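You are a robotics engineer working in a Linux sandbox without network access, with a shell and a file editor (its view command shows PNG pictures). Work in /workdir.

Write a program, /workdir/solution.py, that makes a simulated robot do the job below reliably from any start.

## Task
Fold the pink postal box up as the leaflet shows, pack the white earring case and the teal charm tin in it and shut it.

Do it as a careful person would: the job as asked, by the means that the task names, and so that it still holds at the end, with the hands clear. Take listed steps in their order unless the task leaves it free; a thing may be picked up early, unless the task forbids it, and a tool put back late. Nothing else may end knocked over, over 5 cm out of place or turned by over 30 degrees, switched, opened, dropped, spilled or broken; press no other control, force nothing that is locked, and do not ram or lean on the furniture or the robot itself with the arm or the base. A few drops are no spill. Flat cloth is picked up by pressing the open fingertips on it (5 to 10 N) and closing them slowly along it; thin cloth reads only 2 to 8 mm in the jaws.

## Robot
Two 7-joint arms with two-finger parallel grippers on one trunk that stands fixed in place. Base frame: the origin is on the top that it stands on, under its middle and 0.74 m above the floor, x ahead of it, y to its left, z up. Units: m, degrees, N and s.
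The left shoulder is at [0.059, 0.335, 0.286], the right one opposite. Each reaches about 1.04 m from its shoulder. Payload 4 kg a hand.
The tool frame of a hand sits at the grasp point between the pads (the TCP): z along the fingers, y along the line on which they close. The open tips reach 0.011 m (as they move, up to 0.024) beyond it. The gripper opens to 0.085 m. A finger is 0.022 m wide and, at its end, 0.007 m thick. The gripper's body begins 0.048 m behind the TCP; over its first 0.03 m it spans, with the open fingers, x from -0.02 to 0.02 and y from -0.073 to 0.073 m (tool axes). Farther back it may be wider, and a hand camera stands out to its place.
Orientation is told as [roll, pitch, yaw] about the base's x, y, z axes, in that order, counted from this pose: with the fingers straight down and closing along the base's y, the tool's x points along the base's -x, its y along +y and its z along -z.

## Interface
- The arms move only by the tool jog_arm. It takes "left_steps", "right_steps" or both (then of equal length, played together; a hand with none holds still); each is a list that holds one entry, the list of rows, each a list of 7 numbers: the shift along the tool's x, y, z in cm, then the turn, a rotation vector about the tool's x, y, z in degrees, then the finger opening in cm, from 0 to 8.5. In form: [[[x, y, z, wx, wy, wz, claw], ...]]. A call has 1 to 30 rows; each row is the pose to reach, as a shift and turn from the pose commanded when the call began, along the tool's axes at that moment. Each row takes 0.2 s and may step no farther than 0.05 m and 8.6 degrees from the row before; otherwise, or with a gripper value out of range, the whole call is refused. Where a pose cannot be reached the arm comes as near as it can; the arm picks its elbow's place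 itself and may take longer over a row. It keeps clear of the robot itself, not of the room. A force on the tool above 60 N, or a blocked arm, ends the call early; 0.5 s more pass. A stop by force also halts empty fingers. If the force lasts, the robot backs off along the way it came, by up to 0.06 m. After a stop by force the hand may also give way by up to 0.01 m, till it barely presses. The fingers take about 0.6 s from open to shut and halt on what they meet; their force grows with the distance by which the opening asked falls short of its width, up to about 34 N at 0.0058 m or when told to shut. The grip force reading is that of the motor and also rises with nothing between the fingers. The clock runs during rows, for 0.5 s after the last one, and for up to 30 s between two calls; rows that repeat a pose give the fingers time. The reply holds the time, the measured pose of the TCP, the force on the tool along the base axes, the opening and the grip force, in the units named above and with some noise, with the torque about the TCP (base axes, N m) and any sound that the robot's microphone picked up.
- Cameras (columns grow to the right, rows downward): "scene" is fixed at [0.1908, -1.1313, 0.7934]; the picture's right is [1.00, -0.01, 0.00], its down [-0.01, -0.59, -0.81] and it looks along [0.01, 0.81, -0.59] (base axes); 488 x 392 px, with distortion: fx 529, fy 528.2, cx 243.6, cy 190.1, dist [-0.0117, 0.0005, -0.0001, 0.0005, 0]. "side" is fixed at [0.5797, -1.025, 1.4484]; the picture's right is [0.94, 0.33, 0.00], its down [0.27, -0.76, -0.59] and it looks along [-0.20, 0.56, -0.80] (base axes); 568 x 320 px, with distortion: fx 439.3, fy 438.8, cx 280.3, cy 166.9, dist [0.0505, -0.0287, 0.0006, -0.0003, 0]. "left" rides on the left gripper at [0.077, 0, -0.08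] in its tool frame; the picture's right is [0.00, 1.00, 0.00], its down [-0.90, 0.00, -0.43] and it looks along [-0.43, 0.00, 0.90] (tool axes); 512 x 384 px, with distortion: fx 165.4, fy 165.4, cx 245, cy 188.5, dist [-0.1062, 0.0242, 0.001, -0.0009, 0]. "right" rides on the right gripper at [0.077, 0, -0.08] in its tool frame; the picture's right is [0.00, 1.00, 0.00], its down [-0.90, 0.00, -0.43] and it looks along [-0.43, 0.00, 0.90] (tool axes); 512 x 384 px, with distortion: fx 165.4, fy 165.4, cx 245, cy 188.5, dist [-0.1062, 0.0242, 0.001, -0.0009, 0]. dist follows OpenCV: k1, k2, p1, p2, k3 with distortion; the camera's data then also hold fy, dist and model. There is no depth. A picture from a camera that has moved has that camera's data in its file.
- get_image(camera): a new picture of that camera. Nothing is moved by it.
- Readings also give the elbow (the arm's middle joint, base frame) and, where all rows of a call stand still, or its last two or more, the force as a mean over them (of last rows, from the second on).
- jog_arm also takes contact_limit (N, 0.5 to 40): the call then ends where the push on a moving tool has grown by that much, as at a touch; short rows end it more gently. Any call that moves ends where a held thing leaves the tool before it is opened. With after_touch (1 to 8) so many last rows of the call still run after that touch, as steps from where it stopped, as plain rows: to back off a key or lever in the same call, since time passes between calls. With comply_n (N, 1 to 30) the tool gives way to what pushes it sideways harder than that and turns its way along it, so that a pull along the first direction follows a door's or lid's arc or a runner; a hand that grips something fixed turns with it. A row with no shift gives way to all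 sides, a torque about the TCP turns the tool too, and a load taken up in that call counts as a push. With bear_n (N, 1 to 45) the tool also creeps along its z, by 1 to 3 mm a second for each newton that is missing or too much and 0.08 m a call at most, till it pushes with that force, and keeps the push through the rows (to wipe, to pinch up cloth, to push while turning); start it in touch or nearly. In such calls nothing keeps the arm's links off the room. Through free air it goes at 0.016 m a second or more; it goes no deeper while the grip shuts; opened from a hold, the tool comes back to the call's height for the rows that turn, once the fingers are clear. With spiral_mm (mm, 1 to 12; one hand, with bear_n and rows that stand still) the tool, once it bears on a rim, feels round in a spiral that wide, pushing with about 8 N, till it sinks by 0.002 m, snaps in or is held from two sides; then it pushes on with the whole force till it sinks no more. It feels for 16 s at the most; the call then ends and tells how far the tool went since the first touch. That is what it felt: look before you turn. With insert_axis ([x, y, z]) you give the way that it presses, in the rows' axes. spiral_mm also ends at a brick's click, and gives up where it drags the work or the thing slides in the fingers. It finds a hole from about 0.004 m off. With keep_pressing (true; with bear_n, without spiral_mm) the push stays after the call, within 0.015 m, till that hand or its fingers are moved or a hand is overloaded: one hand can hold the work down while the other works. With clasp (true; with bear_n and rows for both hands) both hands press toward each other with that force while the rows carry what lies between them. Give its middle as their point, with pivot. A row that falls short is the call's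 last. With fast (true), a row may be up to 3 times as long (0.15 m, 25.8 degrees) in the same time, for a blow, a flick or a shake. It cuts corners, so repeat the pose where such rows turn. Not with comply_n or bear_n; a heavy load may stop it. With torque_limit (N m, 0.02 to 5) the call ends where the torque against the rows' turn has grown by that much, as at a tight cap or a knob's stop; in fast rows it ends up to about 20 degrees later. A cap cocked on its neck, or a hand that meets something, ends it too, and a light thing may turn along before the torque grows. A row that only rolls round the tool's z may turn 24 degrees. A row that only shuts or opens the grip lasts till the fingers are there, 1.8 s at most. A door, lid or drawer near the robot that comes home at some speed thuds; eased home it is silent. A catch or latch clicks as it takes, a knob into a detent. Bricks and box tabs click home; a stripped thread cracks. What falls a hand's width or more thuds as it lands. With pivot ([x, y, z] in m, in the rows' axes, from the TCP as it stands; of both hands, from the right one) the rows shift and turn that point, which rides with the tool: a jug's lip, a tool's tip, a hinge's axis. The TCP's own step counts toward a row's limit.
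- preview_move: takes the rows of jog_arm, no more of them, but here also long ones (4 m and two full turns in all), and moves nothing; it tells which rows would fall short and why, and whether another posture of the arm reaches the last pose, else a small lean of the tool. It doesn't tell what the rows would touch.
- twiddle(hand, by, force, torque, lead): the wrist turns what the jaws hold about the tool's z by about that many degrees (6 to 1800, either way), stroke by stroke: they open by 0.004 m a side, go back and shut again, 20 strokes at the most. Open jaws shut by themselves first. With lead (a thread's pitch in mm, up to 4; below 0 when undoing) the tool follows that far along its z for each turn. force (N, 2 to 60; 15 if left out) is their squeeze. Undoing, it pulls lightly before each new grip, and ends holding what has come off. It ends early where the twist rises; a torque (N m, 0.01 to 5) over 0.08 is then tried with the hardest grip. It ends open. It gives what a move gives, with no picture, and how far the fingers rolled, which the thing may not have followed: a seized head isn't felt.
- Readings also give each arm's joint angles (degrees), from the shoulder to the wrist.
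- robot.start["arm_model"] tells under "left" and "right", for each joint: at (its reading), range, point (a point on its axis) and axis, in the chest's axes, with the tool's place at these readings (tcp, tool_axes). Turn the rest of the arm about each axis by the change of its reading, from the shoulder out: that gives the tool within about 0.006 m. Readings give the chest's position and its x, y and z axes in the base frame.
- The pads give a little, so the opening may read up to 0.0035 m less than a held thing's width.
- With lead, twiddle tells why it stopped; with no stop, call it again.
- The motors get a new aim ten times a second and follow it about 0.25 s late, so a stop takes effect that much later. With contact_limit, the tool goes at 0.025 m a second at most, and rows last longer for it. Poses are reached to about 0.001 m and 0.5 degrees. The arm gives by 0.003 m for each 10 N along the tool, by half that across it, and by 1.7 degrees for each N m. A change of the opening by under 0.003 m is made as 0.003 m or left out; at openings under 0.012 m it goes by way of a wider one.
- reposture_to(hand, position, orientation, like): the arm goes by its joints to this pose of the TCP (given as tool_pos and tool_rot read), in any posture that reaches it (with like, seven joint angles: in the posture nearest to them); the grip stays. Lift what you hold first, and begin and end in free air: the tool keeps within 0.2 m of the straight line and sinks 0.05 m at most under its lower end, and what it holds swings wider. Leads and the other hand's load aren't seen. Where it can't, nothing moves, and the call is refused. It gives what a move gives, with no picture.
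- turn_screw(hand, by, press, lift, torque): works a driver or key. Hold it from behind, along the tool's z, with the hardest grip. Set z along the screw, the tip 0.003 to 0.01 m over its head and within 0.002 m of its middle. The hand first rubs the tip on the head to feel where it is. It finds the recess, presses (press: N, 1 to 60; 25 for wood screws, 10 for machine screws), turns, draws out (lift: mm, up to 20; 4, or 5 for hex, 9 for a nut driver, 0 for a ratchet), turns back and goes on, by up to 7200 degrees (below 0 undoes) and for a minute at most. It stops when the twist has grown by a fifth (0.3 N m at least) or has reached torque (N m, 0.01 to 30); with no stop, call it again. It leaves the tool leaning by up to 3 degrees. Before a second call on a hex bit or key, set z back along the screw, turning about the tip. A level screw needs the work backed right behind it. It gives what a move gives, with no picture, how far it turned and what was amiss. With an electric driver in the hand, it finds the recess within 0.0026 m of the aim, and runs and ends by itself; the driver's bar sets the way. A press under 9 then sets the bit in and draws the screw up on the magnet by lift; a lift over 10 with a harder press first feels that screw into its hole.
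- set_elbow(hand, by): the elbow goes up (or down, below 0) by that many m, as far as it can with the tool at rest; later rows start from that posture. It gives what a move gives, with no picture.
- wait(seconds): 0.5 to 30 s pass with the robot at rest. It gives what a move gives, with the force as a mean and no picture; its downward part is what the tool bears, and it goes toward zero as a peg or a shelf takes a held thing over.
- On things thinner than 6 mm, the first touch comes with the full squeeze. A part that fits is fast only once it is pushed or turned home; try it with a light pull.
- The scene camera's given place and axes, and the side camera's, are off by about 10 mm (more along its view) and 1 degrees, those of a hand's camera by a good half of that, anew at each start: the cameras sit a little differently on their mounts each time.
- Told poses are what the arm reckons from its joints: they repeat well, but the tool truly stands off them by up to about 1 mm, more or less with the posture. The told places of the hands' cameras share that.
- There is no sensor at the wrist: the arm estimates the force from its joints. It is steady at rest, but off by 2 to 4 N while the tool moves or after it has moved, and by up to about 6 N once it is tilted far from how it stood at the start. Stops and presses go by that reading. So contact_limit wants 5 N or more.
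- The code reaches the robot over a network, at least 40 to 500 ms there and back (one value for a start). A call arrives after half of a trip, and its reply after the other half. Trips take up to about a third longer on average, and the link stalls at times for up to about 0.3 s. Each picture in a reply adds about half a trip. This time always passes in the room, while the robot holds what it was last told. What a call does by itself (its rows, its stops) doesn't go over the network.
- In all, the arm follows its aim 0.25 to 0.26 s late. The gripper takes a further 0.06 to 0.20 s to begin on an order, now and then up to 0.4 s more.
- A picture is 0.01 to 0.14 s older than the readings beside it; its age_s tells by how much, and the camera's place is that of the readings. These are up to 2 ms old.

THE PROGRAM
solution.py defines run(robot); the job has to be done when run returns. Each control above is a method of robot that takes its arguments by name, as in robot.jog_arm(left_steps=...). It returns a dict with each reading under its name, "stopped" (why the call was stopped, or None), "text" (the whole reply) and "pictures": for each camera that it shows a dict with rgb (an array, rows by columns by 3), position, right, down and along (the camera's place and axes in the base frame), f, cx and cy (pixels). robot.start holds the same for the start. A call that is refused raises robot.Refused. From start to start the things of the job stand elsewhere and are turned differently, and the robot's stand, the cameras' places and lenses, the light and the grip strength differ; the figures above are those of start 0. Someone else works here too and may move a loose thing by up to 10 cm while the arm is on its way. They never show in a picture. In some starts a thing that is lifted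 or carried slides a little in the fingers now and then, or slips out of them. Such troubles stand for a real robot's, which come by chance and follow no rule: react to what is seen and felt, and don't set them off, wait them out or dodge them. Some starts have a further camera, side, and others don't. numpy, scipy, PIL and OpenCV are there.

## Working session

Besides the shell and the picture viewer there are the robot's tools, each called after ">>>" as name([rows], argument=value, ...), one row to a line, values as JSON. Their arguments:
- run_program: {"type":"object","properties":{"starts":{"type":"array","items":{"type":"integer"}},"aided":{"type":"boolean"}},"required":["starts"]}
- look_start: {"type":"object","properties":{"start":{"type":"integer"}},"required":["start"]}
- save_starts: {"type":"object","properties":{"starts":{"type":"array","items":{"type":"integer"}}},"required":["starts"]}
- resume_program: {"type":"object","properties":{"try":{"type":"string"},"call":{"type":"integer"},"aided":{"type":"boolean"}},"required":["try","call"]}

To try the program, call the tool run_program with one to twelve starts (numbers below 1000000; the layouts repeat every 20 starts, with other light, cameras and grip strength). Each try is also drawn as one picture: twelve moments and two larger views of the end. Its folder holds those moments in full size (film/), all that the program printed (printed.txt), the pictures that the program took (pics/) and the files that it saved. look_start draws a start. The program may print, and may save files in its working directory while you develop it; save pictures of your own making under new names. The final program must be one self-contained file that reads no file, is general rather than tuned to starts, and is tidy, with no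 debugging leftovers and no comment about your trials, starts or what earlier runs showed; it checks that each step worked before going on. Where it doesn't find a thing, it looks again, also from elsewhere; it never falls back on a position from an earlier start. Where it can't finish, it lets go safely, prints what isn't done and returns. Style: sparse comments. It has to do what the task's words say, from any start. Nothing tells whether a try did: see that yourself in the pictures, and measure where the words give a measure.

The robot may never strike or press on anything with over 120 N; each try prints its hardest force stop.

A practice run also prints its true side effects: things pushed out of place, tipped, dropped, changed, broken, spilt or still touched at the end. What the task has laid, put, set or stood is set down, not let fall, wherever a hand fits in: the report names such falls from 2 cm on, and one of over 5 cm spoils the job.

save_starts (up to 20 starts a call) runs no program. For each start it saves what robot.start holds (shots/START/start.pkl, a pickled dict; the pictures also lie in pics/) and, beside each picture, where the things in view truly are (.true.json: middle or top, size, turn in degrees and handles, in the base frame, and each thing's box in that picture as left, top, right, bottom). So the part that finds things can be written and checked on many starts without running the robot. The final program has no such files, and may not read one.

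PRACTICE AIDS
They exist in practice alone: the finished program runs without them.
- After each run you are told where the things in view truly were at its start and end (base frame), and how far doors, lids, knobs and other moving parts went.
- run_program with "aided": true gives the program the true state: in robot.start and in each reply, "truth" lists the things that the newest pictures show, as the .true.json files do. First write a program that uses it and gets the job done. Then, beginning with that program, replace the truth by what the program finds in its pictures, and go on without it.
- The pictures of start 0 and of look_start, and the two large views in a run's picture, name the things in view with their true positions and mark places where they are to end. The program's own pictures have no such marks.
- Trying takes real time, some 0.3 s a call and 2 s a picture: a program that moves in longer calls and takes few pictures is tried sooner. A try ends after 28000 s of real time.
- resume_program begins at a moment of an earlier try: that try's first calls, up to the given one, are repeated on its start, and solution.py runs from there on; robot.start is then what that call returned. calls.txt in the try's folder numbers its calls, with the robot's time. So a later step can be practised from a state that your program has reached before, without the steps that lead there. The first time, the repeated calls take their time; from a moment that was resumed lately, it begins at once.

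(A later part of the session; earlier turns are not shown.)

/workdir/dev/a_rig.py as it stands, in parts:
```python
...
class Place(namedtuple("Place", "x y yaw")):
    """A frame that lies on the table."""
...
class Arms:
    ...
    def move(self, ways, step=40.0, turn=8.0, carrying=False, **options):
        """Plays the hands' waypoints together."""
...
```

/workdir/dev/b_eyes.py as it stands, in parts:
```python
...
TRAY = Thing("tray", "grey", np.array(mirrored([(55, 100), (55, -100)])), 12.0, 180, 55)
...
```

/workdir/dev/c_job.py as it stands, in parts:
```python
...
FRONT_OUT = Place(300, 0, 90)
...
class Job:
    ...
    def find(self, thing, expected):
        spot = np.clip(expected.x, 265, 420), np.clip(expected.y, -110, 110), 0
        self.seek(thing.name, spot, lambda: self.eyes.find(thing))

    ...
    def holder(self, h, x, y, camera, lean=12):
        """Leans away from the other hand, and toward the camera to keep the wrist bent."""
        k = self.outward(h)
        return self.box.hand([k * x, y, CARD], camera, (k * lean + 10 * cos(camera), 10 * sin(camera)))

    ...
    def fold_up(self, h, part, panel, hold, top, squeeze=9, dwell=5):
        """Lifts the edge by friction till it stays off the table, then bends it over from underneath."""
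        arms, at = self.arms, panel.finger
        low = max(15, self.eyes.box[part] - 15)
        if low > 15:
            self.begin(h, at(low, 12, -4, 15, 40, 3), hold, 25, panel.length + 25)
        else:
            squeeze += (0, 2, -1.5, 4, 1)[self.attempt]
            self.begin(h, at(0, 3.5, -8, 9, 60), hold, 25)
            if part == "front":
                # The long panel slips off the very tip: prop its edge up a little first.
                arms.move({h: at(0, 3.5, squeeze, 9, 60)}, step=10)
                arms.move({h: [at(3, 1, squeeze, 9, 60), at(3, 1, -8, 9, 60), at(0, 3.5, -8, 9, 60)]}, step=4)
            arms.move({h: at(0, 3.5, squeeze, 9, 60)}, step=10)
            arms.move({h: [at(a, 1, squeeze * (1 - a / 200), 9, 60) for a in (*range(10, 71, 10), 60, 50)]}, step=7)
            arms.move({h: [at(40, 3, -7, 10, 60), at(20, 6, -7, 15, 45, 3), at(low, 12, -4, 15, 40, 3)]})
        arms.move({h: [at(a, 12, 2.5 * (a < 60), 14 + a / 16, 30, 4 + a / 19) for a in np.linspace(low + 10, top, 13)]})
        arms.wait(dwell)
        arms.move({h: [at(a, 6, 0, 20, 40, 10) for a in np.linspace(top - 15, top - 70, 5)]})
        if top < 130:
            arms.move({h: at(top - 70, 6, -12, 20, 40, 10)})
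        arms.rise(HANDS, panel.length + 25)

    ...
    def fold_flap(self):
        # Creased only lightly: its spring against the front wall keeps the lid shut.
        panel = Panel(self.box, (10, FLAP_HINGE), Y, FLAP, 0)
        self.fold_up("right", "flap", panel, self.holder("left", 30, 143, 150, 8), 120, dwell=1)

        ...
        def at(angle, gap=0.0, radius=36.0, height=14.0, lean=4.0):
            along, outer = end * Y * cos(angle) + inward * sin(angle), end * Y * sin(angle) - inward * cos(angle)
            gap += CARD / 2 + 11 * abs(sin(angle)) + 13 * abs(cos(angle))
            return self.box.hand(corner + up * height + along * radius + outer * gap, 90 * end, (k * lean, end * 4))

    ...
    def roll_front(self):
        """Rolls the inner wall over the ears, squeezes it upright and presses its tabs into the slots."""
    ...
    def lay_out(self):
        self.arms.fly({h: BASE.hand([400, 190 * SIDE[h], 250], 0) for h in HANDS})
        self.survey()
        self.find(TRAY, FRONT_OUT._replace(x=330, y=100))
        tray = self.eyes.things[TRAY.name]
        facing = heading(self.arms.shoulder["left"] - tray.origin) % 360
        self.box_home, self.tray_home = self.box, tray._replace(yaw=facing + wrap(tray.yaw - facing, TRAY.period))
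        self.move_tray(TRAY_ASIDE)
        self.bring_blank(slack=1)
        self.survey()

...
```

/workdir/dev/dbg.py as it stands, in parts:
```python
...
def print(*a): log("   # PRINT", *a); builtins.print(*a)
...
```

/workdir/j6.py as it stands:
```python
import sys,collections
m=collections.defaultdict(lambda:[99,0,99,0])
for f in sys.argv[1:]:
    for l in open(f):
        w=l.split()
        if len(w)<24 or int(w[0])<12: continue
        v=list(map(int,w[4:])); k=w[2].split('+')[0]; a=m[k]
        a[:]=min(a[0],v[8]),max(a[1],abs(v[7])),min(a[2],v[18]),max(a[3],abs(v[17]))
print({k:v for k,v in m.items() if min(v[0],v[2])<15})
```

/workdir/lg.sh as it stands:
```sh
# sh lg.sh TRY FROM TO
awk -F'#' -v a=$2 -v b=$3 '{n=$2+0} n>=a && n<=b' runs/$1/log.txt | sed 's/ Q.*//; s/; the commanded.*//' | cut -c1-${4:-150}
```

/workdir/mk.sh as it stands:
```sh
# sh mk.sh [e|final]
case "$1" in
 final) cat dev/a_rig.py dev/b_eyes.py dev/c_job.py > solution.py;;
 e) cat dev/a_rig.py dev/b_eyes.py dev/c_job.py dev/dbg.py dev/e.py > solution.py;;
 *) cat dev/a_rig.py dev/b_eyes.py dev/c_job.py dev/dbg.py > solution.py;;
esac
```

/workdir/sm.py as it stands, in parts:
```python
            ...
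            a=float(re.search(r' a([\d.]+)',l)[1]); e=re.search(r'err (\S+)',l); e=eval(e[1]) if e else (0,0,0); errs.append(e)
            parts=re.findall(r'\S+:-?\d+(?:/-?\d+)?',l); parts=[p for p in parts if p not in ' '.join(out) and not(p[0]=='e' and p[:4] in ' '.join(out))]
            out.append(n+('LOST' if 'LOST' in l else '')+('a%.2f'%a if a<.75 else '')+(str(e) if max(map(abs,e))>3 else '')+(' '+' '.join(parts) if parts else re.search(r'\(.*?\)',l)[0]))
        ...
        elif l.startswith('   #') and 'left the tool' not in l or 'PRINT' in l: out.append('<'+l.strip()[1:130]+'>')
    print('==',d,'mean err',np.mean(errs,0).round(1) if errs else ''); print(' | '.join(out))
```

```bash
cd /workdir; sh mk.sh; python3 mock.py 3 600 | grep -E '^   #|^t |Error' | tr '\n' ' '
```

```text
   #53 fold_up+14 ['hands=4']    #66 fold_up+14 ['hands=4']    #125 roll_front+28 ['hands=3']    #187 fold_up+18 ['hands=5']    #200 fold_up+18 ['hands=5']    #205 approach+4 ['hands=3']    #207 begin+4 ['hands=4']    #208 begin+5 ['hands=3']    #209 fold_up+13 ['hands=3']    #210 fold_up+14 ['hands=2']    #211 fold_up+15 ['hands=5']    # PRINT The box is folded, packed and shut. t 629.9000000000051 
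```

>>> run_program(starts=[101,113,107,122], aided=true)

```text
start 101: the program ran to its end; ended at 779 s after 431 calls; force stops 0; side effects: none; picture: runs/064_start101/film.png
truly, at the start (base frame, m): pink postal box middle [0.252, -0.139, 0.002], turned 90.0 degrees; white earring case middle [0.165, 0.114, 0.017], turned 94.0 degrees; pink postal box inside top [0.25, -0.139, 0.003], turned 90.0 degrees; teal charm tin middle [0.253, 0.12, 0.017], turned 94.0 degrees; pink postal box left front ear middle [0.344, -0.246, 0.002], turned to -0.0 degrees (shut 90.0, open 0.0); pink postal box inner wall middle [0.401, -0.139, 0.002], turned to -0.0 degrees (shut 90.0, open 0.0); pink postal box wall top middle [0.373, -0.139, 0.002], turned to -0.0 degrees (shut 90.0, open 0.0); pink postal box right front ear middle [0.345, -0.032, 0.002], turned to -0.0 degrees (shut 90.0, open 0.0); pink postal box front wall middle [0.344, -0.139, 0.002], turned to -0.0 degrees (shut 90.0, open 0.0); order board middle [0.21, 0.117, 0.006], turned 94.0 degrees; pink postal box right side middle [0.252, -0.032, 0.002], turned to -0.0 degrees (shut 90.0, open 0.0); pink postal box left side middle [0.252, -0.246, 0.002], turned to -0.0 degrees (shut 90.0, open 0.0); pink postal box right back ear middle [0.16, -0.032, 0.002], turned to 0.0 degrees (shut 90.0, open 0.0); pink postal box left back ear middle [0.16, -0.246, 0.002], turned to 0.0 degrees (shut 90.0, open 0.0)
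truly, at the end (base frame, m): pink postal box middle [0.238, -0.099, 0.002], turned -110.0 degrees; white earring case middle [0.225, -0.134, 0.012], turned -20.0 degrees; pink postal box inside top [0.24, -0.1, 0.003], turned -110.0 degrees; teal charm tin middle [0.246, -0.071, 0.012], turned -15.0 degrees; pink postal box left lid wing middle [0.267, -0.027, 0.03], turned to 88.0 degrees (shut 90.0, open 0.0); pink postal box left side middle [0.266, -0.022, 0.027], turned to 89.6 degrees (shut 90.0, open 0.0); pink postal box lid middle [0.243, -0.101, 0.049], turned to 93.1 degrees (shut 90.0, open 0.0); pink postal box wall top middle [0.178, -0.078, 0.053], turned to 82.5 degrees (shut 90.0, open 0.0); pink postal box left back ear middle [0.316, -0.071, 0.027], turned to 89.6 degrees (shut 90.0, open 0.0); pink postal box left front ear middle [0.196, -0.028, 0.027], turned to 89.6 degrees (shut 90.0, open 0.0); pink postal box inner wall middle [0.182, -0.079, 0.028], turned to 96.7 degrees (shut 90.0, open 0.0); pink postal box back wall middle [0.301, -0.122, 0.027], turned to 90.0 degrees (shut 90.0, open 0.0); pink postal box front wall middle [0.175, -0.077, 0.027], turned to 89.5 degrees (shut 90.0, open 0.0); order board middle [0.212, 0.111, 0.006], turned 94.0 degrees; pink postal box right back ear middle [0.28, -0.171, 0.027], turned to 89.6 degrees (shut 90.0, open 0.0); pink postal box right front ear middle [0.161, -0.127, 0.027], turned to 89.6 degrees (shut 90.0, open 0.0)
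truly, parts that move: pink postal box left front ear turns from 90 (shut) to 0 (open) degrees: -0 at the start, -26.3 to 145.1 on the way, 89.6 at the end; pink postal box inner wall turns from 90 (shut) to 0 (open) degrees: -0 at the start, -0 to 110.2 on the way, 96.7 at the end; pink postal box wall top turns from 90 (shut) to 0 (open) degrees: -0 at the start, -0 to 97.4 on the way, 82.5 at the end; pink postal box right front ear turns from 90 (shut) to 0 (open) degrees: -0 at the start, -26.5 to 146.4 on the way, 89.6 at the end; pink postal box front wall turns from 90 (shut) to 0 (open) degrees: -0 at the start, -0 to 92.2 on the way, 89.5 at the end; pink postal box right side turns from 90 (shut) to 0 (open) degrees: -0 at the start, -0 to 145.7 on the way, 89.6 at the end; pink postal box left side turns from 90 (shut) to 0 (open) degrees: -0 at the start, -0 to 145.7 on the way, 89.6 at the end; pink postal box right back ear turns from 90 (shut) to 0 (open) degrees: 0 at the start, -26.5 to 153.3 on the way, 89.6 at the end
The box is folded, packed and shut.

start 113: the program ran to its end; ended at 876 s after 438 calls; force stops 0; side effects: none; picture: runs/064_start113/film.png
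truly, at the start (base frame, m): pink postal box middle [0.258, -0.109, 0.002], turned 27.0 degrees; white earring case middle [0.515, 0.085, 0.017], turned -133.0 degrees; pink postal box inside top [0.257, -0.108, 0.003], turned 27.0 degrees; teal charm tin middle [0.45, 0.144, 0.017], turned -133.0 degrees; pink postal box right front ear middle [0.396, -0.142, 0.002], turned to -0.0 degrees (shut 90.0, open 0.0); order board middle [0.481, 0.115, 0.006], turned -133.0 degrees; pink postal box inner wall middle [0.327, -0.242, 0.002], turned to -0.0 degrees (shut 90.0, open 0.0); pink postal box wall top middle [0.314, -0.217, 0.002], turned to -0.0 degrees (shut 90.0, open 0.0); pink postal box front wall middle [0.301, -0.191, 0.002], turned to -0.0 degrees (shut 90.0, open 0.0); pink postal box right lid wing middle [0.26, 0.097, 0.002], turned to 0.0 degrees (shut 90.0, open 0.0); pink postal box right side middle [0.353, -0.06, 0.002], turned to -0.0 degrees (shut 90.0, open 0.0); pink postal box right back ear middle [0.311, 0.021, 0.002], turned to 0.0 degrees (shut 90.0, open 0.0); pink postal box left front ear middle [0.206, -0.24, 0.002], turned to -0.0 degrees (shut 90.0, open 0.0); pink postal box lid middle [0.176, 0.05, 0.002], turned to -0.0 degrees (shut 90.0, open 0.0); pink postal box lid flap middle [0.138, 0.123, 0.002], turned to 0.0 degrees (shut 90.0, open 0.0); pink postal box back wall middle [0.216, -0.027, 0.002], turned to -0.0 degrees (shut 90.0, open 0.0)
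truly, at the end (base frame, m): pink postal box middle [0.242, -0.1, 0.002], turned -112.0 degrees; white earring case middle [0.229, -0.132, 0.012], turned -22.0 degrees; pink postal box inside top [0.243, -0.101, 0.003], turned -112.0 degrees; teal charm tin middle [0.253, -0.072, 0.012], turned -28.0 degrees; pink postal box left lid wing middle [0.273, -0.029, 0.03], turned to 88.0 degrees (shut 90.0, open 0.0); pink postal box left side middle [0.272, -0.024, 0.027], turned to 89.6 degrees (shut 90.0, open 0.0); pink postal box lid middle [0.246, -0.102, 0.049], turned to 93.1 degrees (shut 90.0, open 0.0); pink postal box wall top middle [0.183, -0.076, 0.053], turned to 82.7 degrees (shut 90.0, open 0.0); pink postal box left front ear middle [0.202, -0.028, 0.027], turned to 89.6 degrees (shut 90.0, open 0.0); pink postal box left back ear middle [0.32, -0.074, 0.027], turned to 89.6 degrees (shut 90.0, open 0.0); pink postal box inner wall middle [0.186, -0.078, 0.028], turned to 96.4 degrees (shut 90.0, open 0.0); pink postal box lid flap middle [0.189, -0.079, 0.025], turned to 87.0 degrees (shut 90.0, open 0.0); pink postal box front wall middle [0.18, -0.075, 0.027], turned to 89.5 degrees (shut 90.0, open 0.0); pink postal box back wall middle [0.303, -0.125, 0.027], turned to 89.9 degrees (shut 90.0, open 0.0); pink postal box right front ear middle [0.163, -0.125, 0.027], turned to 89.6 degrees (shut 90.0, open 0.0); pink postal box right back ear middle [0.281, -0.173, 0.027], turned to 89.6 degrees (shut 90.0, open 0.0)
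truly, parts that move: pink postal box right front ear turns from 90 (shut) to 0 (open) degrees: -0 at the start, -27.9 to 145.9 on the way, 89.6 at the end; pink postal box inner wall turns from 90 (shut) to 0 (open) degrees: -0 at the start, -0 to 109.2 on the way, 96.4 at the end; pink postal box wall top turns from 90 (shut) to 0 (open) degrees: -0 at the start, -0 to 97.3 on the way, 82.7 at the end; pink postal box front wall turns from 90 (shut) to 0 (open) degrees: -0 at the start, -0 to 91.2 on the way, 89.5 at the end; pink postal box right lid wing turns from 90 (shut) to 0 (open) degrees: 0 at the start, 0 to 145.3 on the way, 88 at the end; pink postal box right side turns from 90 (shut) to 0 (open) degrees: -0 at the start, -0 to 146.6 on the way, 89.7 at the end; pink postal box right back ear turns from 90 (shut) to 0 (open) degrees: 0 at the start, -27.9 to 152.2 on the way, 89.6 at the end; pink postal box left front ear turns from 90 (shut) to 0 (open) degrees: -0 at the start, -25.6 to 144.1 on the way, 89.6 at the end
The box is folded, packed and shut.

start 107: the program ran to its end; ended at 977 s after 426 calls; force stops 0; side effects: none; picture: runs/064_start107/film.png
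truly, at the start (base frame, m): pink postal box middle [0.256, -0.202, 0.002], turned 84.0 degrees; white earring case middle [0.314, 0.035, 0.017], turned -107.0 degrees; pink postal box inside top [0.254, -0.201, 0.003], turned 84.0 degrees; teal charm tin middle [0.23, 0.061, 0.017], turned -107.0 degrees; pink postal box left front ear middle [0.337, -0.318, 0.002], turned to -0.0 degrees (shut 90.0, open 0.0); pink postal box inner wall middle [0.405, -0.217, 0.002], turned to -0.0 degrees (shut 90.0, open 0.0); pink postal box right front ear middle [0.359, -0.105, 0.002], turned to -0.0 degrees (shut 90.0, open 0.0); pink postal box wall top middle [0.376, -0.214, 0.002], turned to -0.0 degrees (shut 90.0, open 0.0); pink postal box left side middle [0.245, -0.308, 0.002], turned to -0.0 degrees (shut 90.0, open 0.0); pink postal box front wall middle [0.348, -0.211, 0.002], turned to -0.0 degrees (shut 90.0, open 0.0); order board middle [0.271, 0.048, 0.006], turned -107.0 degrees; pink postal box right side middle [0.267, -0.095, 0.002], turned to -0.0 degrees (shut 90.0, open 0.0); pink postal box left back ear middle [0.153, -0.298, 0.002], turned to 0.0 degrees (shut 90.0, open 0.0)
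truly, at the end (base frame, m): pink postal box middle [0.244, -0.137, 0.002], turned -113.0 degrees; pink postal box inside top [0.246, -0.137, 0.003], turned -113.0 degrees; teal charm tin middle [0.256, -0.109, 0.012], turned 150.0 degrees; pink postal box left lid wing middle [0.277, -0.066, 0.03], turned to 88.0 degrees (shut 90.0, open 0.0); pink postal box left side middle [0.275, -0.061, 0.027], turned to 89.6 degrees (shut 90.0, open 0.0); pink postal box lid middle [0.249, -0.139, 0.049], turned to 93.4 degrees (shut 90.0, open 0.0); pink postal box wall top middle [0.185, -0.112, 0.053], turned to 83.1 degrees (shut 90.0, open 0.0); pink postal box left front ear middle [0.206, -0.064, 0.027], turned to 89.6 degrees (shut 90.0, open 0.0); pink postal box left back ear middle [0.323, -0.112, 0.027], turned to 89.6 degrees (shut 90.0, open 0.0); pink postal box inner wall middle [0.189, -0.114, 0.028], turned to 96.1 degrees (shut 90.0, open 0.0); pink postal box lid flap middle [0.192, -0.115, 0.025], turned to 86.7 degrees (shut 90.0, open 0.0); pink postal box front wall middle [0.182, -0.111, 0.027], turned to 89.5 degrees (shut 90.0, open 0.0); pink postal box back wall middle [0.306, -0.162, 0.027], turned to 89.7 degrees (shut 90.0, open 0.0); order board middle [0.272, 0.049, 0.006], turned -107.0 degrees; pink postal box right front ear middle [0.165, -0.161, 0.027], turned to 89.6 degrees (shut 90.0, open 0.0); pink postal box right back ear middle [0.282, -0.21, 0.027], turned to 89.6 degrees (shut 90.0, open 0.0)
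truly, parts that move: pink postal box left front ear turns from 90 (shut) to 0 (open) degrees: -0 at the start, -27.6 to 144.3 on the way, 89.6 at the end; pink postal box inner wall turns from 90 (shut) to 0 (open) degrees: -0 at the start, -0 to 109.2 on the way, 96.1 at the end; pink postal box right front ear turns from 90 (shut) to 0 (open) degrees: -0 at the start, -25.6 to 146.3 on the way, 89.6 at the end; pink postal box wall top turns from 90 (shut) to 0 (open) degrees: -0 at the start, -0 to 97.2 on the way, 83.1 at the end; pink postal box left side turns from 90 (shut) to 0 (open) degrees: -0 at the start, -0 to 146.1 on the way, 89.6 at the end; pink postal box front wall turns from 90 (shut) to 0 (open) degrees: -0 at the start, -0 to 91.6 on the way, 89.5 at the end; pink postal box right side turns from 90 (shut) to 0 (open) degrees: -0 at the start, -0 to 145.4 on the way, 89.6 at the end; pink postal box left back ear turns from 90 (shut) to 0 (open) degrees: 0 at the start, -27.5 to 153.2 on the way, 89.6 at the end
The box is folded, packed and shut.

start 122: the program ran to its end; ended at 821 s after 412 calls; force stops 0; side effects: none; picture: runs/064_start122/film.png
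truly, at the start (base frame, m): pink postal box middle [0.203, -0.154, 0.002], turned 92.0 degrees; white earring case middle [0.228, 0.122, 0.017], turned 52.0 degrees; pink postal box inside top [0.201, -0.154, 0.003], turned 92.0 degrees; teal charm tin middle [0.297, 0.068, 0.017], turned 52.0 degrees; order board middle [0.264, 0.094, 0.006], turned 52.0 degrees; pink postal box right front ear middle [0.291, -0.043, 0.002], turned to -0.0 degrees (shut 90.0, open 0.0); pink postal box right side middle [0.198, -0.047, 0.002], turned to -0.0 degrees (shut 90.0, open 0.0); pink postal box left front ear middle [0.3, -0.257, 0.002], turned to -0.0 degrees (shut 90.0, open 0.0); pink postal box inner wall middle [0.352, -0.148, 0.002], turned to -0.0 degrees (shut 90.0, open 0.0); pink postal box wall top middle [0.324, -0.149, 0.002], turned to -0.0 degrees (shut 90.0, open 0.0); pink postal box front wall middle [0.295, -0.15, 0.002], turned to -0.0 degrees (shut 90.0, open 0.0); pink postal box left side middle [0.207, -0.261, 0.002], turned to -0.0 degrees (shut 90.0, open 0.0)
truly, at the end (base frame, m): pink postal box middle [0.242, -0.102, 0.002], turned -114.0 degrees; white earring case middle [0.229, -0.134, 0.012], turned -23.0 degrees; pink postal box inside top [0.243, -0.103, 0.003], turned -114.0 degrees; teal charm tin middle [0.254, -0.073, 0.012], turned -17.0 degrees; pink postal box left lid wing middle [0.276, -0.032, 0.03], turned to 88.0 degrees (shut 90.0, open 0.0); pink postal box left side middle [0.275, -0.027, 0.027], turned to 89.6 degrees (shut 90.0, open 0.0); pink postal box lid middle [0.246, -0.104, 0.049], turned to 93.0 degrees (shut 90.0, open 0.0); pink postal box wall top middle [0.184, -0.076, 0.053], turned to 82.6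 degrees (shut 90.0, open 0.0); pink postal box left front ear middle [0.205, -0.028, 0.027], turned to 89.6 degrees (shut 90.0, open 0.0); pink postal box left back ear middle [0.321, -0.079, 0.027], turned to 89.6 degrees (shut 90.0, open 0.0); pink postal box inner wall middle [0.187, -0.078, 0.028], turned to 96.6 degrees (shut 90.0, open 0.0); pink postal box lid flap middle [0.19, -0.079, 0.025], turned to 87.1 degrees (shut 90.0, open 0.0); pink postal box front wall middle [0.181, -0.075, 0.027], turned to 89.5 degrees (shut 90.0, open 0.0); pink postal box back wall middle [0.303, -0.129, 0.027], turned to 90.0 degrees (shut 90.0, open 0.0); order board middle [0.265, 0.093, 0.006], turned 52.0 degrees; pink postal box right front ear middle [0.163, -0.124, 0.027], turned to 89.6 degrees (shut 90.0, open 0.0)
truly, parts that move: pink postal box right front ear turns from 90 (shut) to 0 (open) degrees: -0 at the start, -26.8 to 144.4 on the way, 89.6 at the end; pink postal box right side turns from 90 (shut) to 0 (open) degrees: -0 at the start, -0 to 145.8 on the way, 89.6 at the end; pink postal box left front ear turns from 90 (shut) to 0 (open) degrees: -0 at the start, -27.5 to 145.3 on the way, 89.6 at the end; pink postal box inner wall turns from 90 (shut) to 0 (open) degrees: -0 at the start, -0 to 109.4 on the way, 96.6 at the end; pink postal box wall top turns from 90 (shut) to 0 (open) degrees: -0 at the start, -0 to 97.3 on the way, 82.6 at the end; pink postal box front wall turns from 90 (shut) to 0 (open) degrees: -0 at the start, -0 to 91.5 on the way, 89.5 at the end; pink postal box left side turns from 90 (shut) to 0 (open) degrees: -0 at the start, -0 to 146.1 on the way, 89.6 at the end; pink postal box left back ear turns from 90 (shut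) to 0 (open) degrees: 0 at the start, -27.4 to 153.6 on the way, 89.6 at the end
The box is folded, packed and shut.
```

```bash
cd /workdir && sed -i "s/if p not in ' '.join(out) and not(p\[0\]=='e' and p\[:4\] in ' '.join(out))\]/if p not in ' '.join(out) and not(p[0]=='e' and (':0\/-' in p or p[:4] in ' '.join(out)))]/" sm.py; python3 sm.py 4
```

```text
== runs/064_start101 mean err [-0.8 -0.7 -0. ]
29(252,-140,90) | 34tray? | 39tray(1.7, -4.7, -0.1) | 49tray | <57 overhead+10 ELBOW 368> | 61(290,-43,98) | 72(297,-8,92) | 94(297,-8,92) | 110 s+:86/86 | 125 s-:85/86 | 137 e+-:85/83 | 150 e--:91/84 | 172 front:39/40 | <187 roll_front+31 ['heard: click, click']> | 195(297,-10,91) | 211(195,-2,270) | 225 e-+:89/88 | 237 e++:89/88 | 253 back:41/43 | 269 w-:15/12 | 284 w-:85/87 | 299 w+:83/85 | 319 flap:56/60 | 333(246,-100,257) | 337(246,-100,257) | 337case? | 342case | 342tin | 348tin | 351case | 365(244,-100,257) | 365case | 365tin? | 370tin | 373tin | 386(241,-99,257) | 386case | 386tin | 409 w-:82/88 | 414tray | 426tray | 431(237,-99,250) | < PRINT The box is folded, packed and shut.>
== runs/064_start122 mean err [0.1 0.1 0. ]
29(204,-154,92) | 34tray | 44tray | 56(281,-41,102) | 67(295,-6,93) | 89(295,-5,93) | 105 s+:86/86 | 120 s-:86/86 | 132 e+-:93/83 | 145 e--:96/84 | 168 front:40/40 | <186 roll_front+31 ['heard: click, click']> | 194(295,-6,93) | 210(196,-1,270) | 225 e-+:89/88 | 237 e++:89/88 | 253 back:41/43 | 269 w-:84/86 | 284 w+:83/85 | 304 flap:56/61 | 317(247,-101,257) | 321(247,-101,257) | 321case? | 326case | 326tin | 331tin | 334case | 348(246,-100,257) | 348case | 348tin? | 353tin | 356tin | 369(244,-100,257) | 369case | 369tin | 391 w-:82/88 | 396tray | 407tray | 412(241,-101,246) | < PRINT The box is folded, packed and shut.>
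== runs/064_start113 mean err [ 0.5 -0.8 -0.1]
26(259,-111,27) | 31tray(-18.9, 18.6, 0.3) | 45tray | 56tray | 69(276,-28,81) | 79(296,-5,87) | 101(296,-6,87) | 116 s+:88/87 | 131 s-:86/86 | 143 e+-:91/84 | 155 e--:91/83 | 177 front:39/40 | <192 roll_front+31 ['heard: click, click']> | 200(298,-7,86) | 217(197,-2,270) | 230 e-+:91/88 | 242 e++:90/88 | 258 back:41/43 | 274 w-:15/12 | 289 w-:86/88 | 304 w+:84/85 | 325 flap:55/59 | 337(247,-99,257) | 341(247,-99,257) | 341case? | 346case | 346tin | 351tin | 354case | 368(247,-99,257) | 368case | 368tin? | 373tin | 377tin | 391(243,-99,257) | 391case | 391tin | 414 w-:81/88 | 419tray | 433tray | 438 w-:82/88 | < PRINT The box is folded, packed and shut.>
== runs/064_start107 mean err [-0.2  0.4  0.2]
25(256,-202,84) | 30tray | 40tray | 51(263,-120,90) | 61(292,-37,96) | 71(298,-5,92) | 93(298,-4,92) | 109 s+:87/86 | 124 s-:86/87 | 136 e+-:92/84 | 149 e--:92/83 | 172 front:40/40 | <189 roll_front+31 ['heard: click, click']> | 197(300,-5,92) | 213(197,0,270) | 227 e-+:91/89 | 239 e++:89/88 | 255 back:41/43 | 271 w-:84/85 | 286 w+:85/87 | 307 flap:59/63 | 319(246,-100,257) | 323(246,-100,257) | 323case? | 328case | 328tin | 333tin | 336case | 350(246,-100,257) | 350case | 350tin? | 355tin | 358tin | 372(243,-100,257) | 372case | 372tin | 394(240,-99,250) | 399tray | 410 w-:82/88 | 421tray | 426(243,-135,247) | < PRINT The box is folded, packed and shut.>
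```

```bash
cd /workdir; cp -r dev keep/dev_064; for s in 101 113 107 122; do mkdir -p data/064_$s; cp runs/064_start$s/look*.pkl data/064_$s/; done; sh lg.sh 064_start101 255 263; sh lg.sh 064_start101 270 277; sh lg.sh 064_start101 286 291; grep -hE "fold_up\+1[23]" runs/06[34]*/log.txt | sed 's/ F.*//; s/#[0-9]* fold_up//; s/ [a-z]*(.*)//' | tr '\n' ' ' | cut -c1-1800; python3 fv.py tray data/064_113/look031.pkl
```

```text
#256 begin+4 F3,1,1 w60.5 F-1,-0,-1
#257 begin+5 F0,0,8 w60.8 F-4,-4,21
#258 fold_up+13 F1,18,9 w63.2 F-4,-3,21
#259 fold_up+14 llw=44 F0,10,8 w62.4 F-4,-4,21
#260 fold_up+15 llw=-0 F1,-1,4 w40.0 F-4,-5,21
#261 fold_up+16 llw=12 F-0,0,-1 w30.1 F-4,-4,21
#262 fold_up+17 F-0,0,-1 w30.1 F-4,-4,21
#263 fold_up+18 F0,-2,0 w40.0 F-4,-4,21
#271 begin+4 F2,0,0 w60.0 F0,-0,-2
#272 begin+5 F0,1,8 w60.5 F-3,-5,19
#273 fold_up+13 F-1,19,10 w63.2 F-2,-4,19
#274 fold_up+14 llw=59 F1,2,-0 w60.5 F-2,-5,20
#275 fold_up+15 llw=31 F0,-1,2 w40.0 F-3,-5,19
#276 fold_up+16 llw=148 F1,3,2 w30.4 F-2,-5,19
#277 fold_up+17 F2,1,2 w30.1 F-2,-4,19
#286 begin+4 F1,-1,0 F-1,-1,-1 w60.8
#287 begin+5 F-3,3,20 F-3,-3,7 w61.1
#288 fold_up+13 F-3,3,20 F-1,-14,8 w62.7
#289 fold_up+14 rlw=42 F-3,3,20 F-1,-10,7 w62.4
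#290 fold_up+15 rlw=18 F-3,3,20 F-2,-1,1 w40.3
#291 fold_up+16 rlw=145 F-3,3,20 F-1,-2,1 w30.4
+13 +13 +12 +13 fw=2 +13 +13 +13 lf=4 +13 +13 +12 +13 +13 +13 +13 +13 +13 +12 +13 fw=2 +13 +13 +13 lf=3 +13 +13 +12 +13 fw=2 +13 +13 +13 +13 lf=3 +13 +13 +12 +13 fw=2 +13 +13 +13 lf=4 +13 +13 +12 +13 +13 +13 +13 +13 +13 +13 +12 +13 +13 +13 +13 lf=4 
data/064_113/look031.pkl True [462. 134.  47.] [ 481.  115. -133.]Traceback (most recent call last):
  File "/workdir/fv.py", line 16, in <module>
    for q in v.project(thing_faces(th,dict(pl._asdict(),z=0 if th is TRAY else E.ground(pl)),[v])[0][0][0]): cv2.circle(ims[1],tuple(np.round(M@np.r_[q,1]).astype(int).tolist()),2,col,-1)
                       ~~~~~~~~~~~^^^^^^^^^^^^^^^^^^^^^^^^^^^^^^^^^^^^^^^^^^^^^^^^^^^^^^^^^^^^^^^
TypeError: thing_faces() missing 1 required positional argument: 'views'
```

View /workdir/v/f.png

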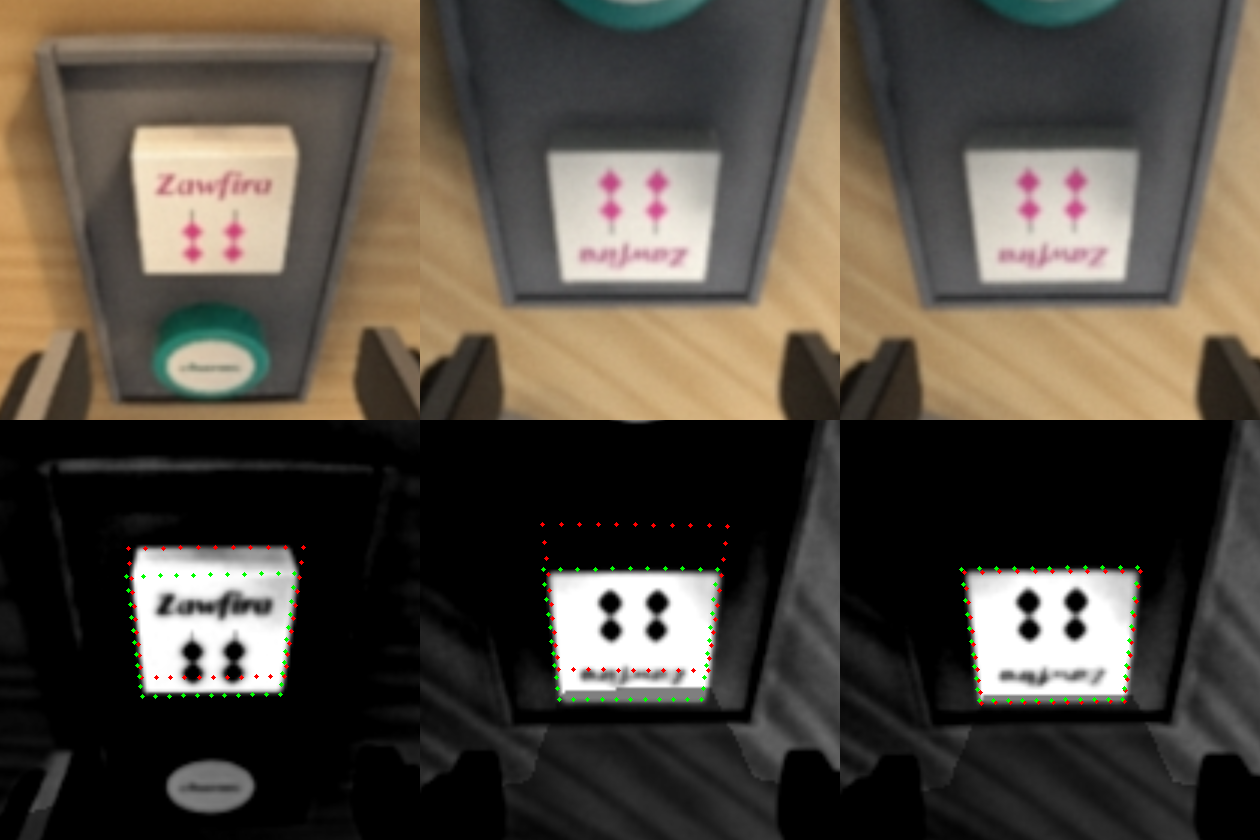

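View /workdir/runs/064_start113/film.png

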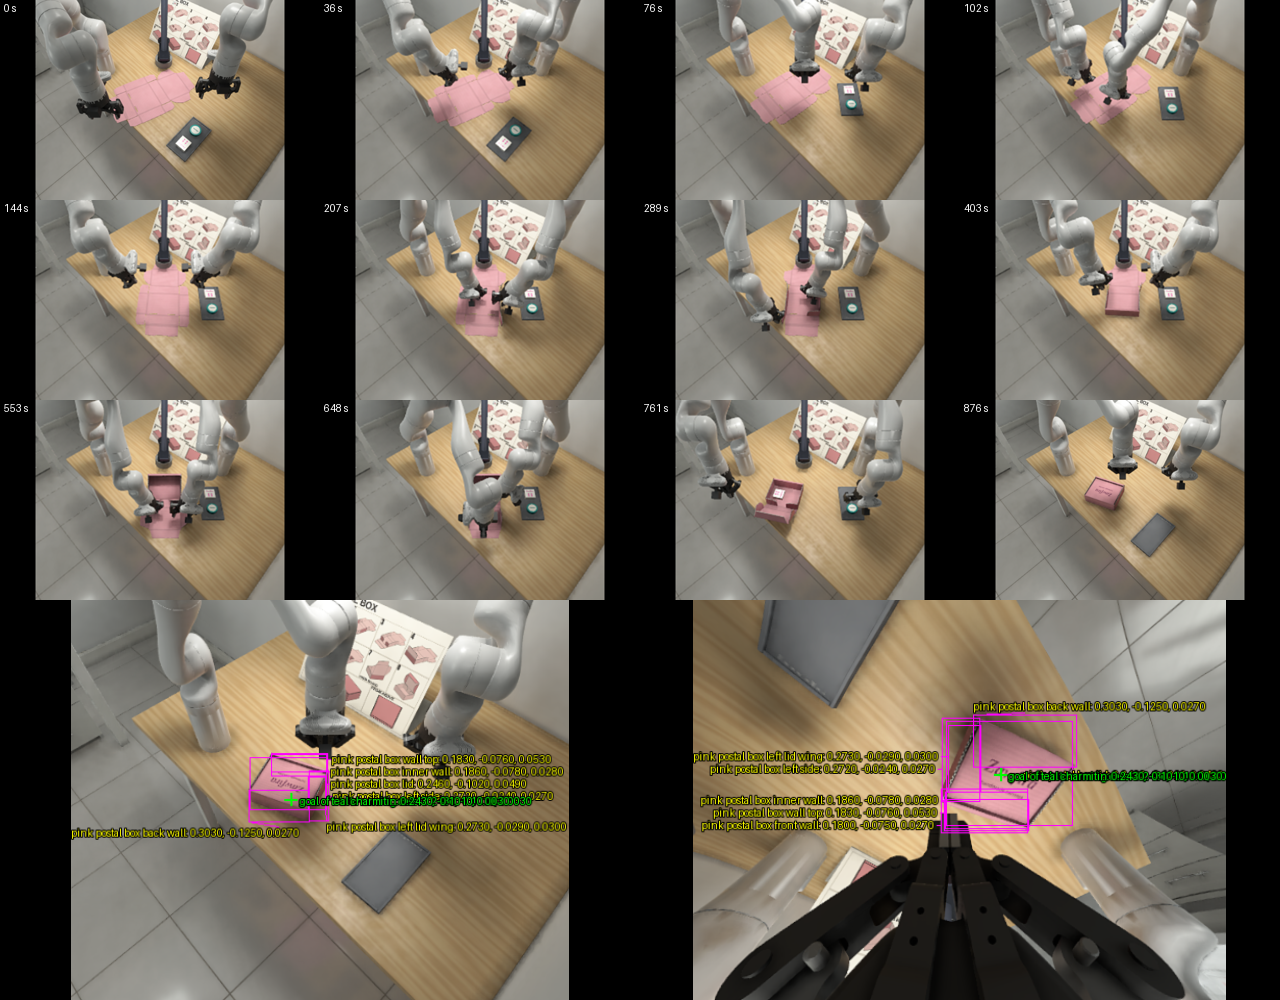

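```bash
cd /workdir && sed -i 's/thing_faces(th,dict/thing_faces(th,False,dict/' fv.py; for f in runs/06[34]*/log.txt; do grep -hE "fold_up\+1[45]" $f | sed 's/ F.*//; s/#[0-9]* fold_up+14/|/; s/#[0-9]* fold_up+15/>/; s/ [a-z]*(.*)//; s/ \(iw\|wt\|l\|bw\)=[-0-9]*//g' | tr -d '\n '; echo; done; grep -h "board(" runs/064_start113/log.txt | tail -1 | cut -c1-80; awk '$1>=52 && $1<=60' runs/064_start101/elbow.txt | cut -d' ' -f1-14; python3 j6.py runs/064*/elbow.txt
```

```text
|rs=44>rs=25|ls=43>ls=23|fw=45>fw=20|llw=42>llw=25|rlw=42>rlw=24|lf=48>lf=27
|rs=44>rs=27|ls=43>ls=26|fw=46ls=85>fw=20|llw=42>llw=25|rlw=43>rlw=18|lf=43>lf=24
|rs=43>rs=26|ls=44>ls=27|fw=45>fw=20|llw=41>llw=20|rlw=42>rlw=18|lf=52>lf=28
|rs=45>rs=27|ls=45>ls=27|fw=46ls=85rs=85>fw=20|llw=44>llw=-0|llw=59>llw=31|rlw=42>rlw=18|lf=51>lf=25
|rs=44>rs=27|ls=45>ls=27|fw=46ls=85>fw=20|llw=42>llw=20|rlw=42>rlw=24|lf=52>lf=27
|rs=44>rs=27|ls=45>ls=23|fw=45ls=85rs=86>fw=19|llw=43>llw=-0|llw=54>llw=30|rlw=43>rlw=20|lf=40>lf=23
|rs=44>rs=26|ls=46>ls=27|fw=46ls=85rs=85>fw=20|llw=42>llw=25|rlw=42>rlw=26|lf=45>lf=26
#424 slide_tray+12 board(460,136,6,-133,0) F-4,1,5 w6.1 F-1,1,-0
52 jog_arm drag+11 3.1 249 73 560 55 50 -12 87 1 49 -63
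53 jog_arm drag+12 1.2 250 71 557 55 50 -12 87 1 48 -63
54 jog_arm drag+13 4.4 293 172 599 35 42 -15 108 4 37 -50
55 jog_arm drag+15 1.1 257 203 635 34 34 -16 106 2 48 -49
56 jog_arm overhead+8 1.5 213 237 667 33 25 -17 98 -0 64 -49
57 jog_arm overhead+10 3.4 201 368 681 -12 21 -45 113 -8 57 61
58 set_elbow overhead+10 1.2 191 350 685 -6 19 -36 113 -12 58 66
59 wait overhead+11 1.1 191 350 685 -6 19 -36 113 -12 58 66
{'slide_tray': [9, 56, 54, 3], 'drag': [29, 30, 14, 19], 'begin': [8, 73, 6, 48], 'fold_up': [7, 62, 10, 55], 'fold_ear': [16, 73, 6, 46], 'roll_front': [13, 30, 33, 42], 'push_lid': [10, 58, 28, 51]}
```

```bash
cd /workdir && python3 - <<'E'
p='dev/c_job.py'; s=open(p).read()
def rep(a,b,n=1):
    global s
    assert s.count(a)==n,(a,s.count(a)); s=s.replace(a,b)
rep('''            arms.move({h: [at(40, 3, -7, 10, 60), at(20, 6, -7, 15, 45, 3), at(low, 12, -4, 15, 40, 3)]})
''','''            arms.move({h: [at(45, 1, -12, 10, 60), at(15, 6, -12, 15, 45, 3), at(low, 12, -4, 15, 40, 3)]}, step=10)
''')
rep('self.holder("left", 30, 143, 150, 8)','self.holder("left", 32, 143, 165, 8)')
rep('''        self.find(TRAY, FRONT_OUT._replace(x=330, y=100))
''','''        self.find(TRAY, Place(330, 100, 0))
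        self.find(TRAY, self.eyes.things[TRAY.name])
''')
open(p,'w').write(s)
E
sh mk.sh; python3 mock.py 3 600 | grep -E '^   #|^t |Error' | tr -s '\n ' ' '; python3 j6.py /tmp/elbow.txt
python3 - <<'E'
s=open('/workdir/sm.py').read()
s=s.replace("print(' | '.join(out))","print(' '.join(re.sub(r'^\\d+(case|tin|tray)$','.',re.sub(r'<\\d+ roll_front.*click.*','CLICK',o)) for o in out))")
open('/workdir/sm.py','w').write(s)
E
```

```text
 #55 fold_up+14 ['hands=4'] #68 fold_up+14 ['hands=4'] #126 roll_front+28 ['hands=3'] #189 fold_up+18 ['hands=5'] #202 fold_up+18 ['hands=5'] # PRINT The box is folded, packed and shut. t 637.7000000000066 {'slide_tray': [11, 25, 54, 7], 'begin': [8, 77, 13, 72], 'fold_up': [9, 61, 14, 53], 'roll_front': [13, 40, 38, 37], 'push_lid': [14, 69, 28, 40]}
```

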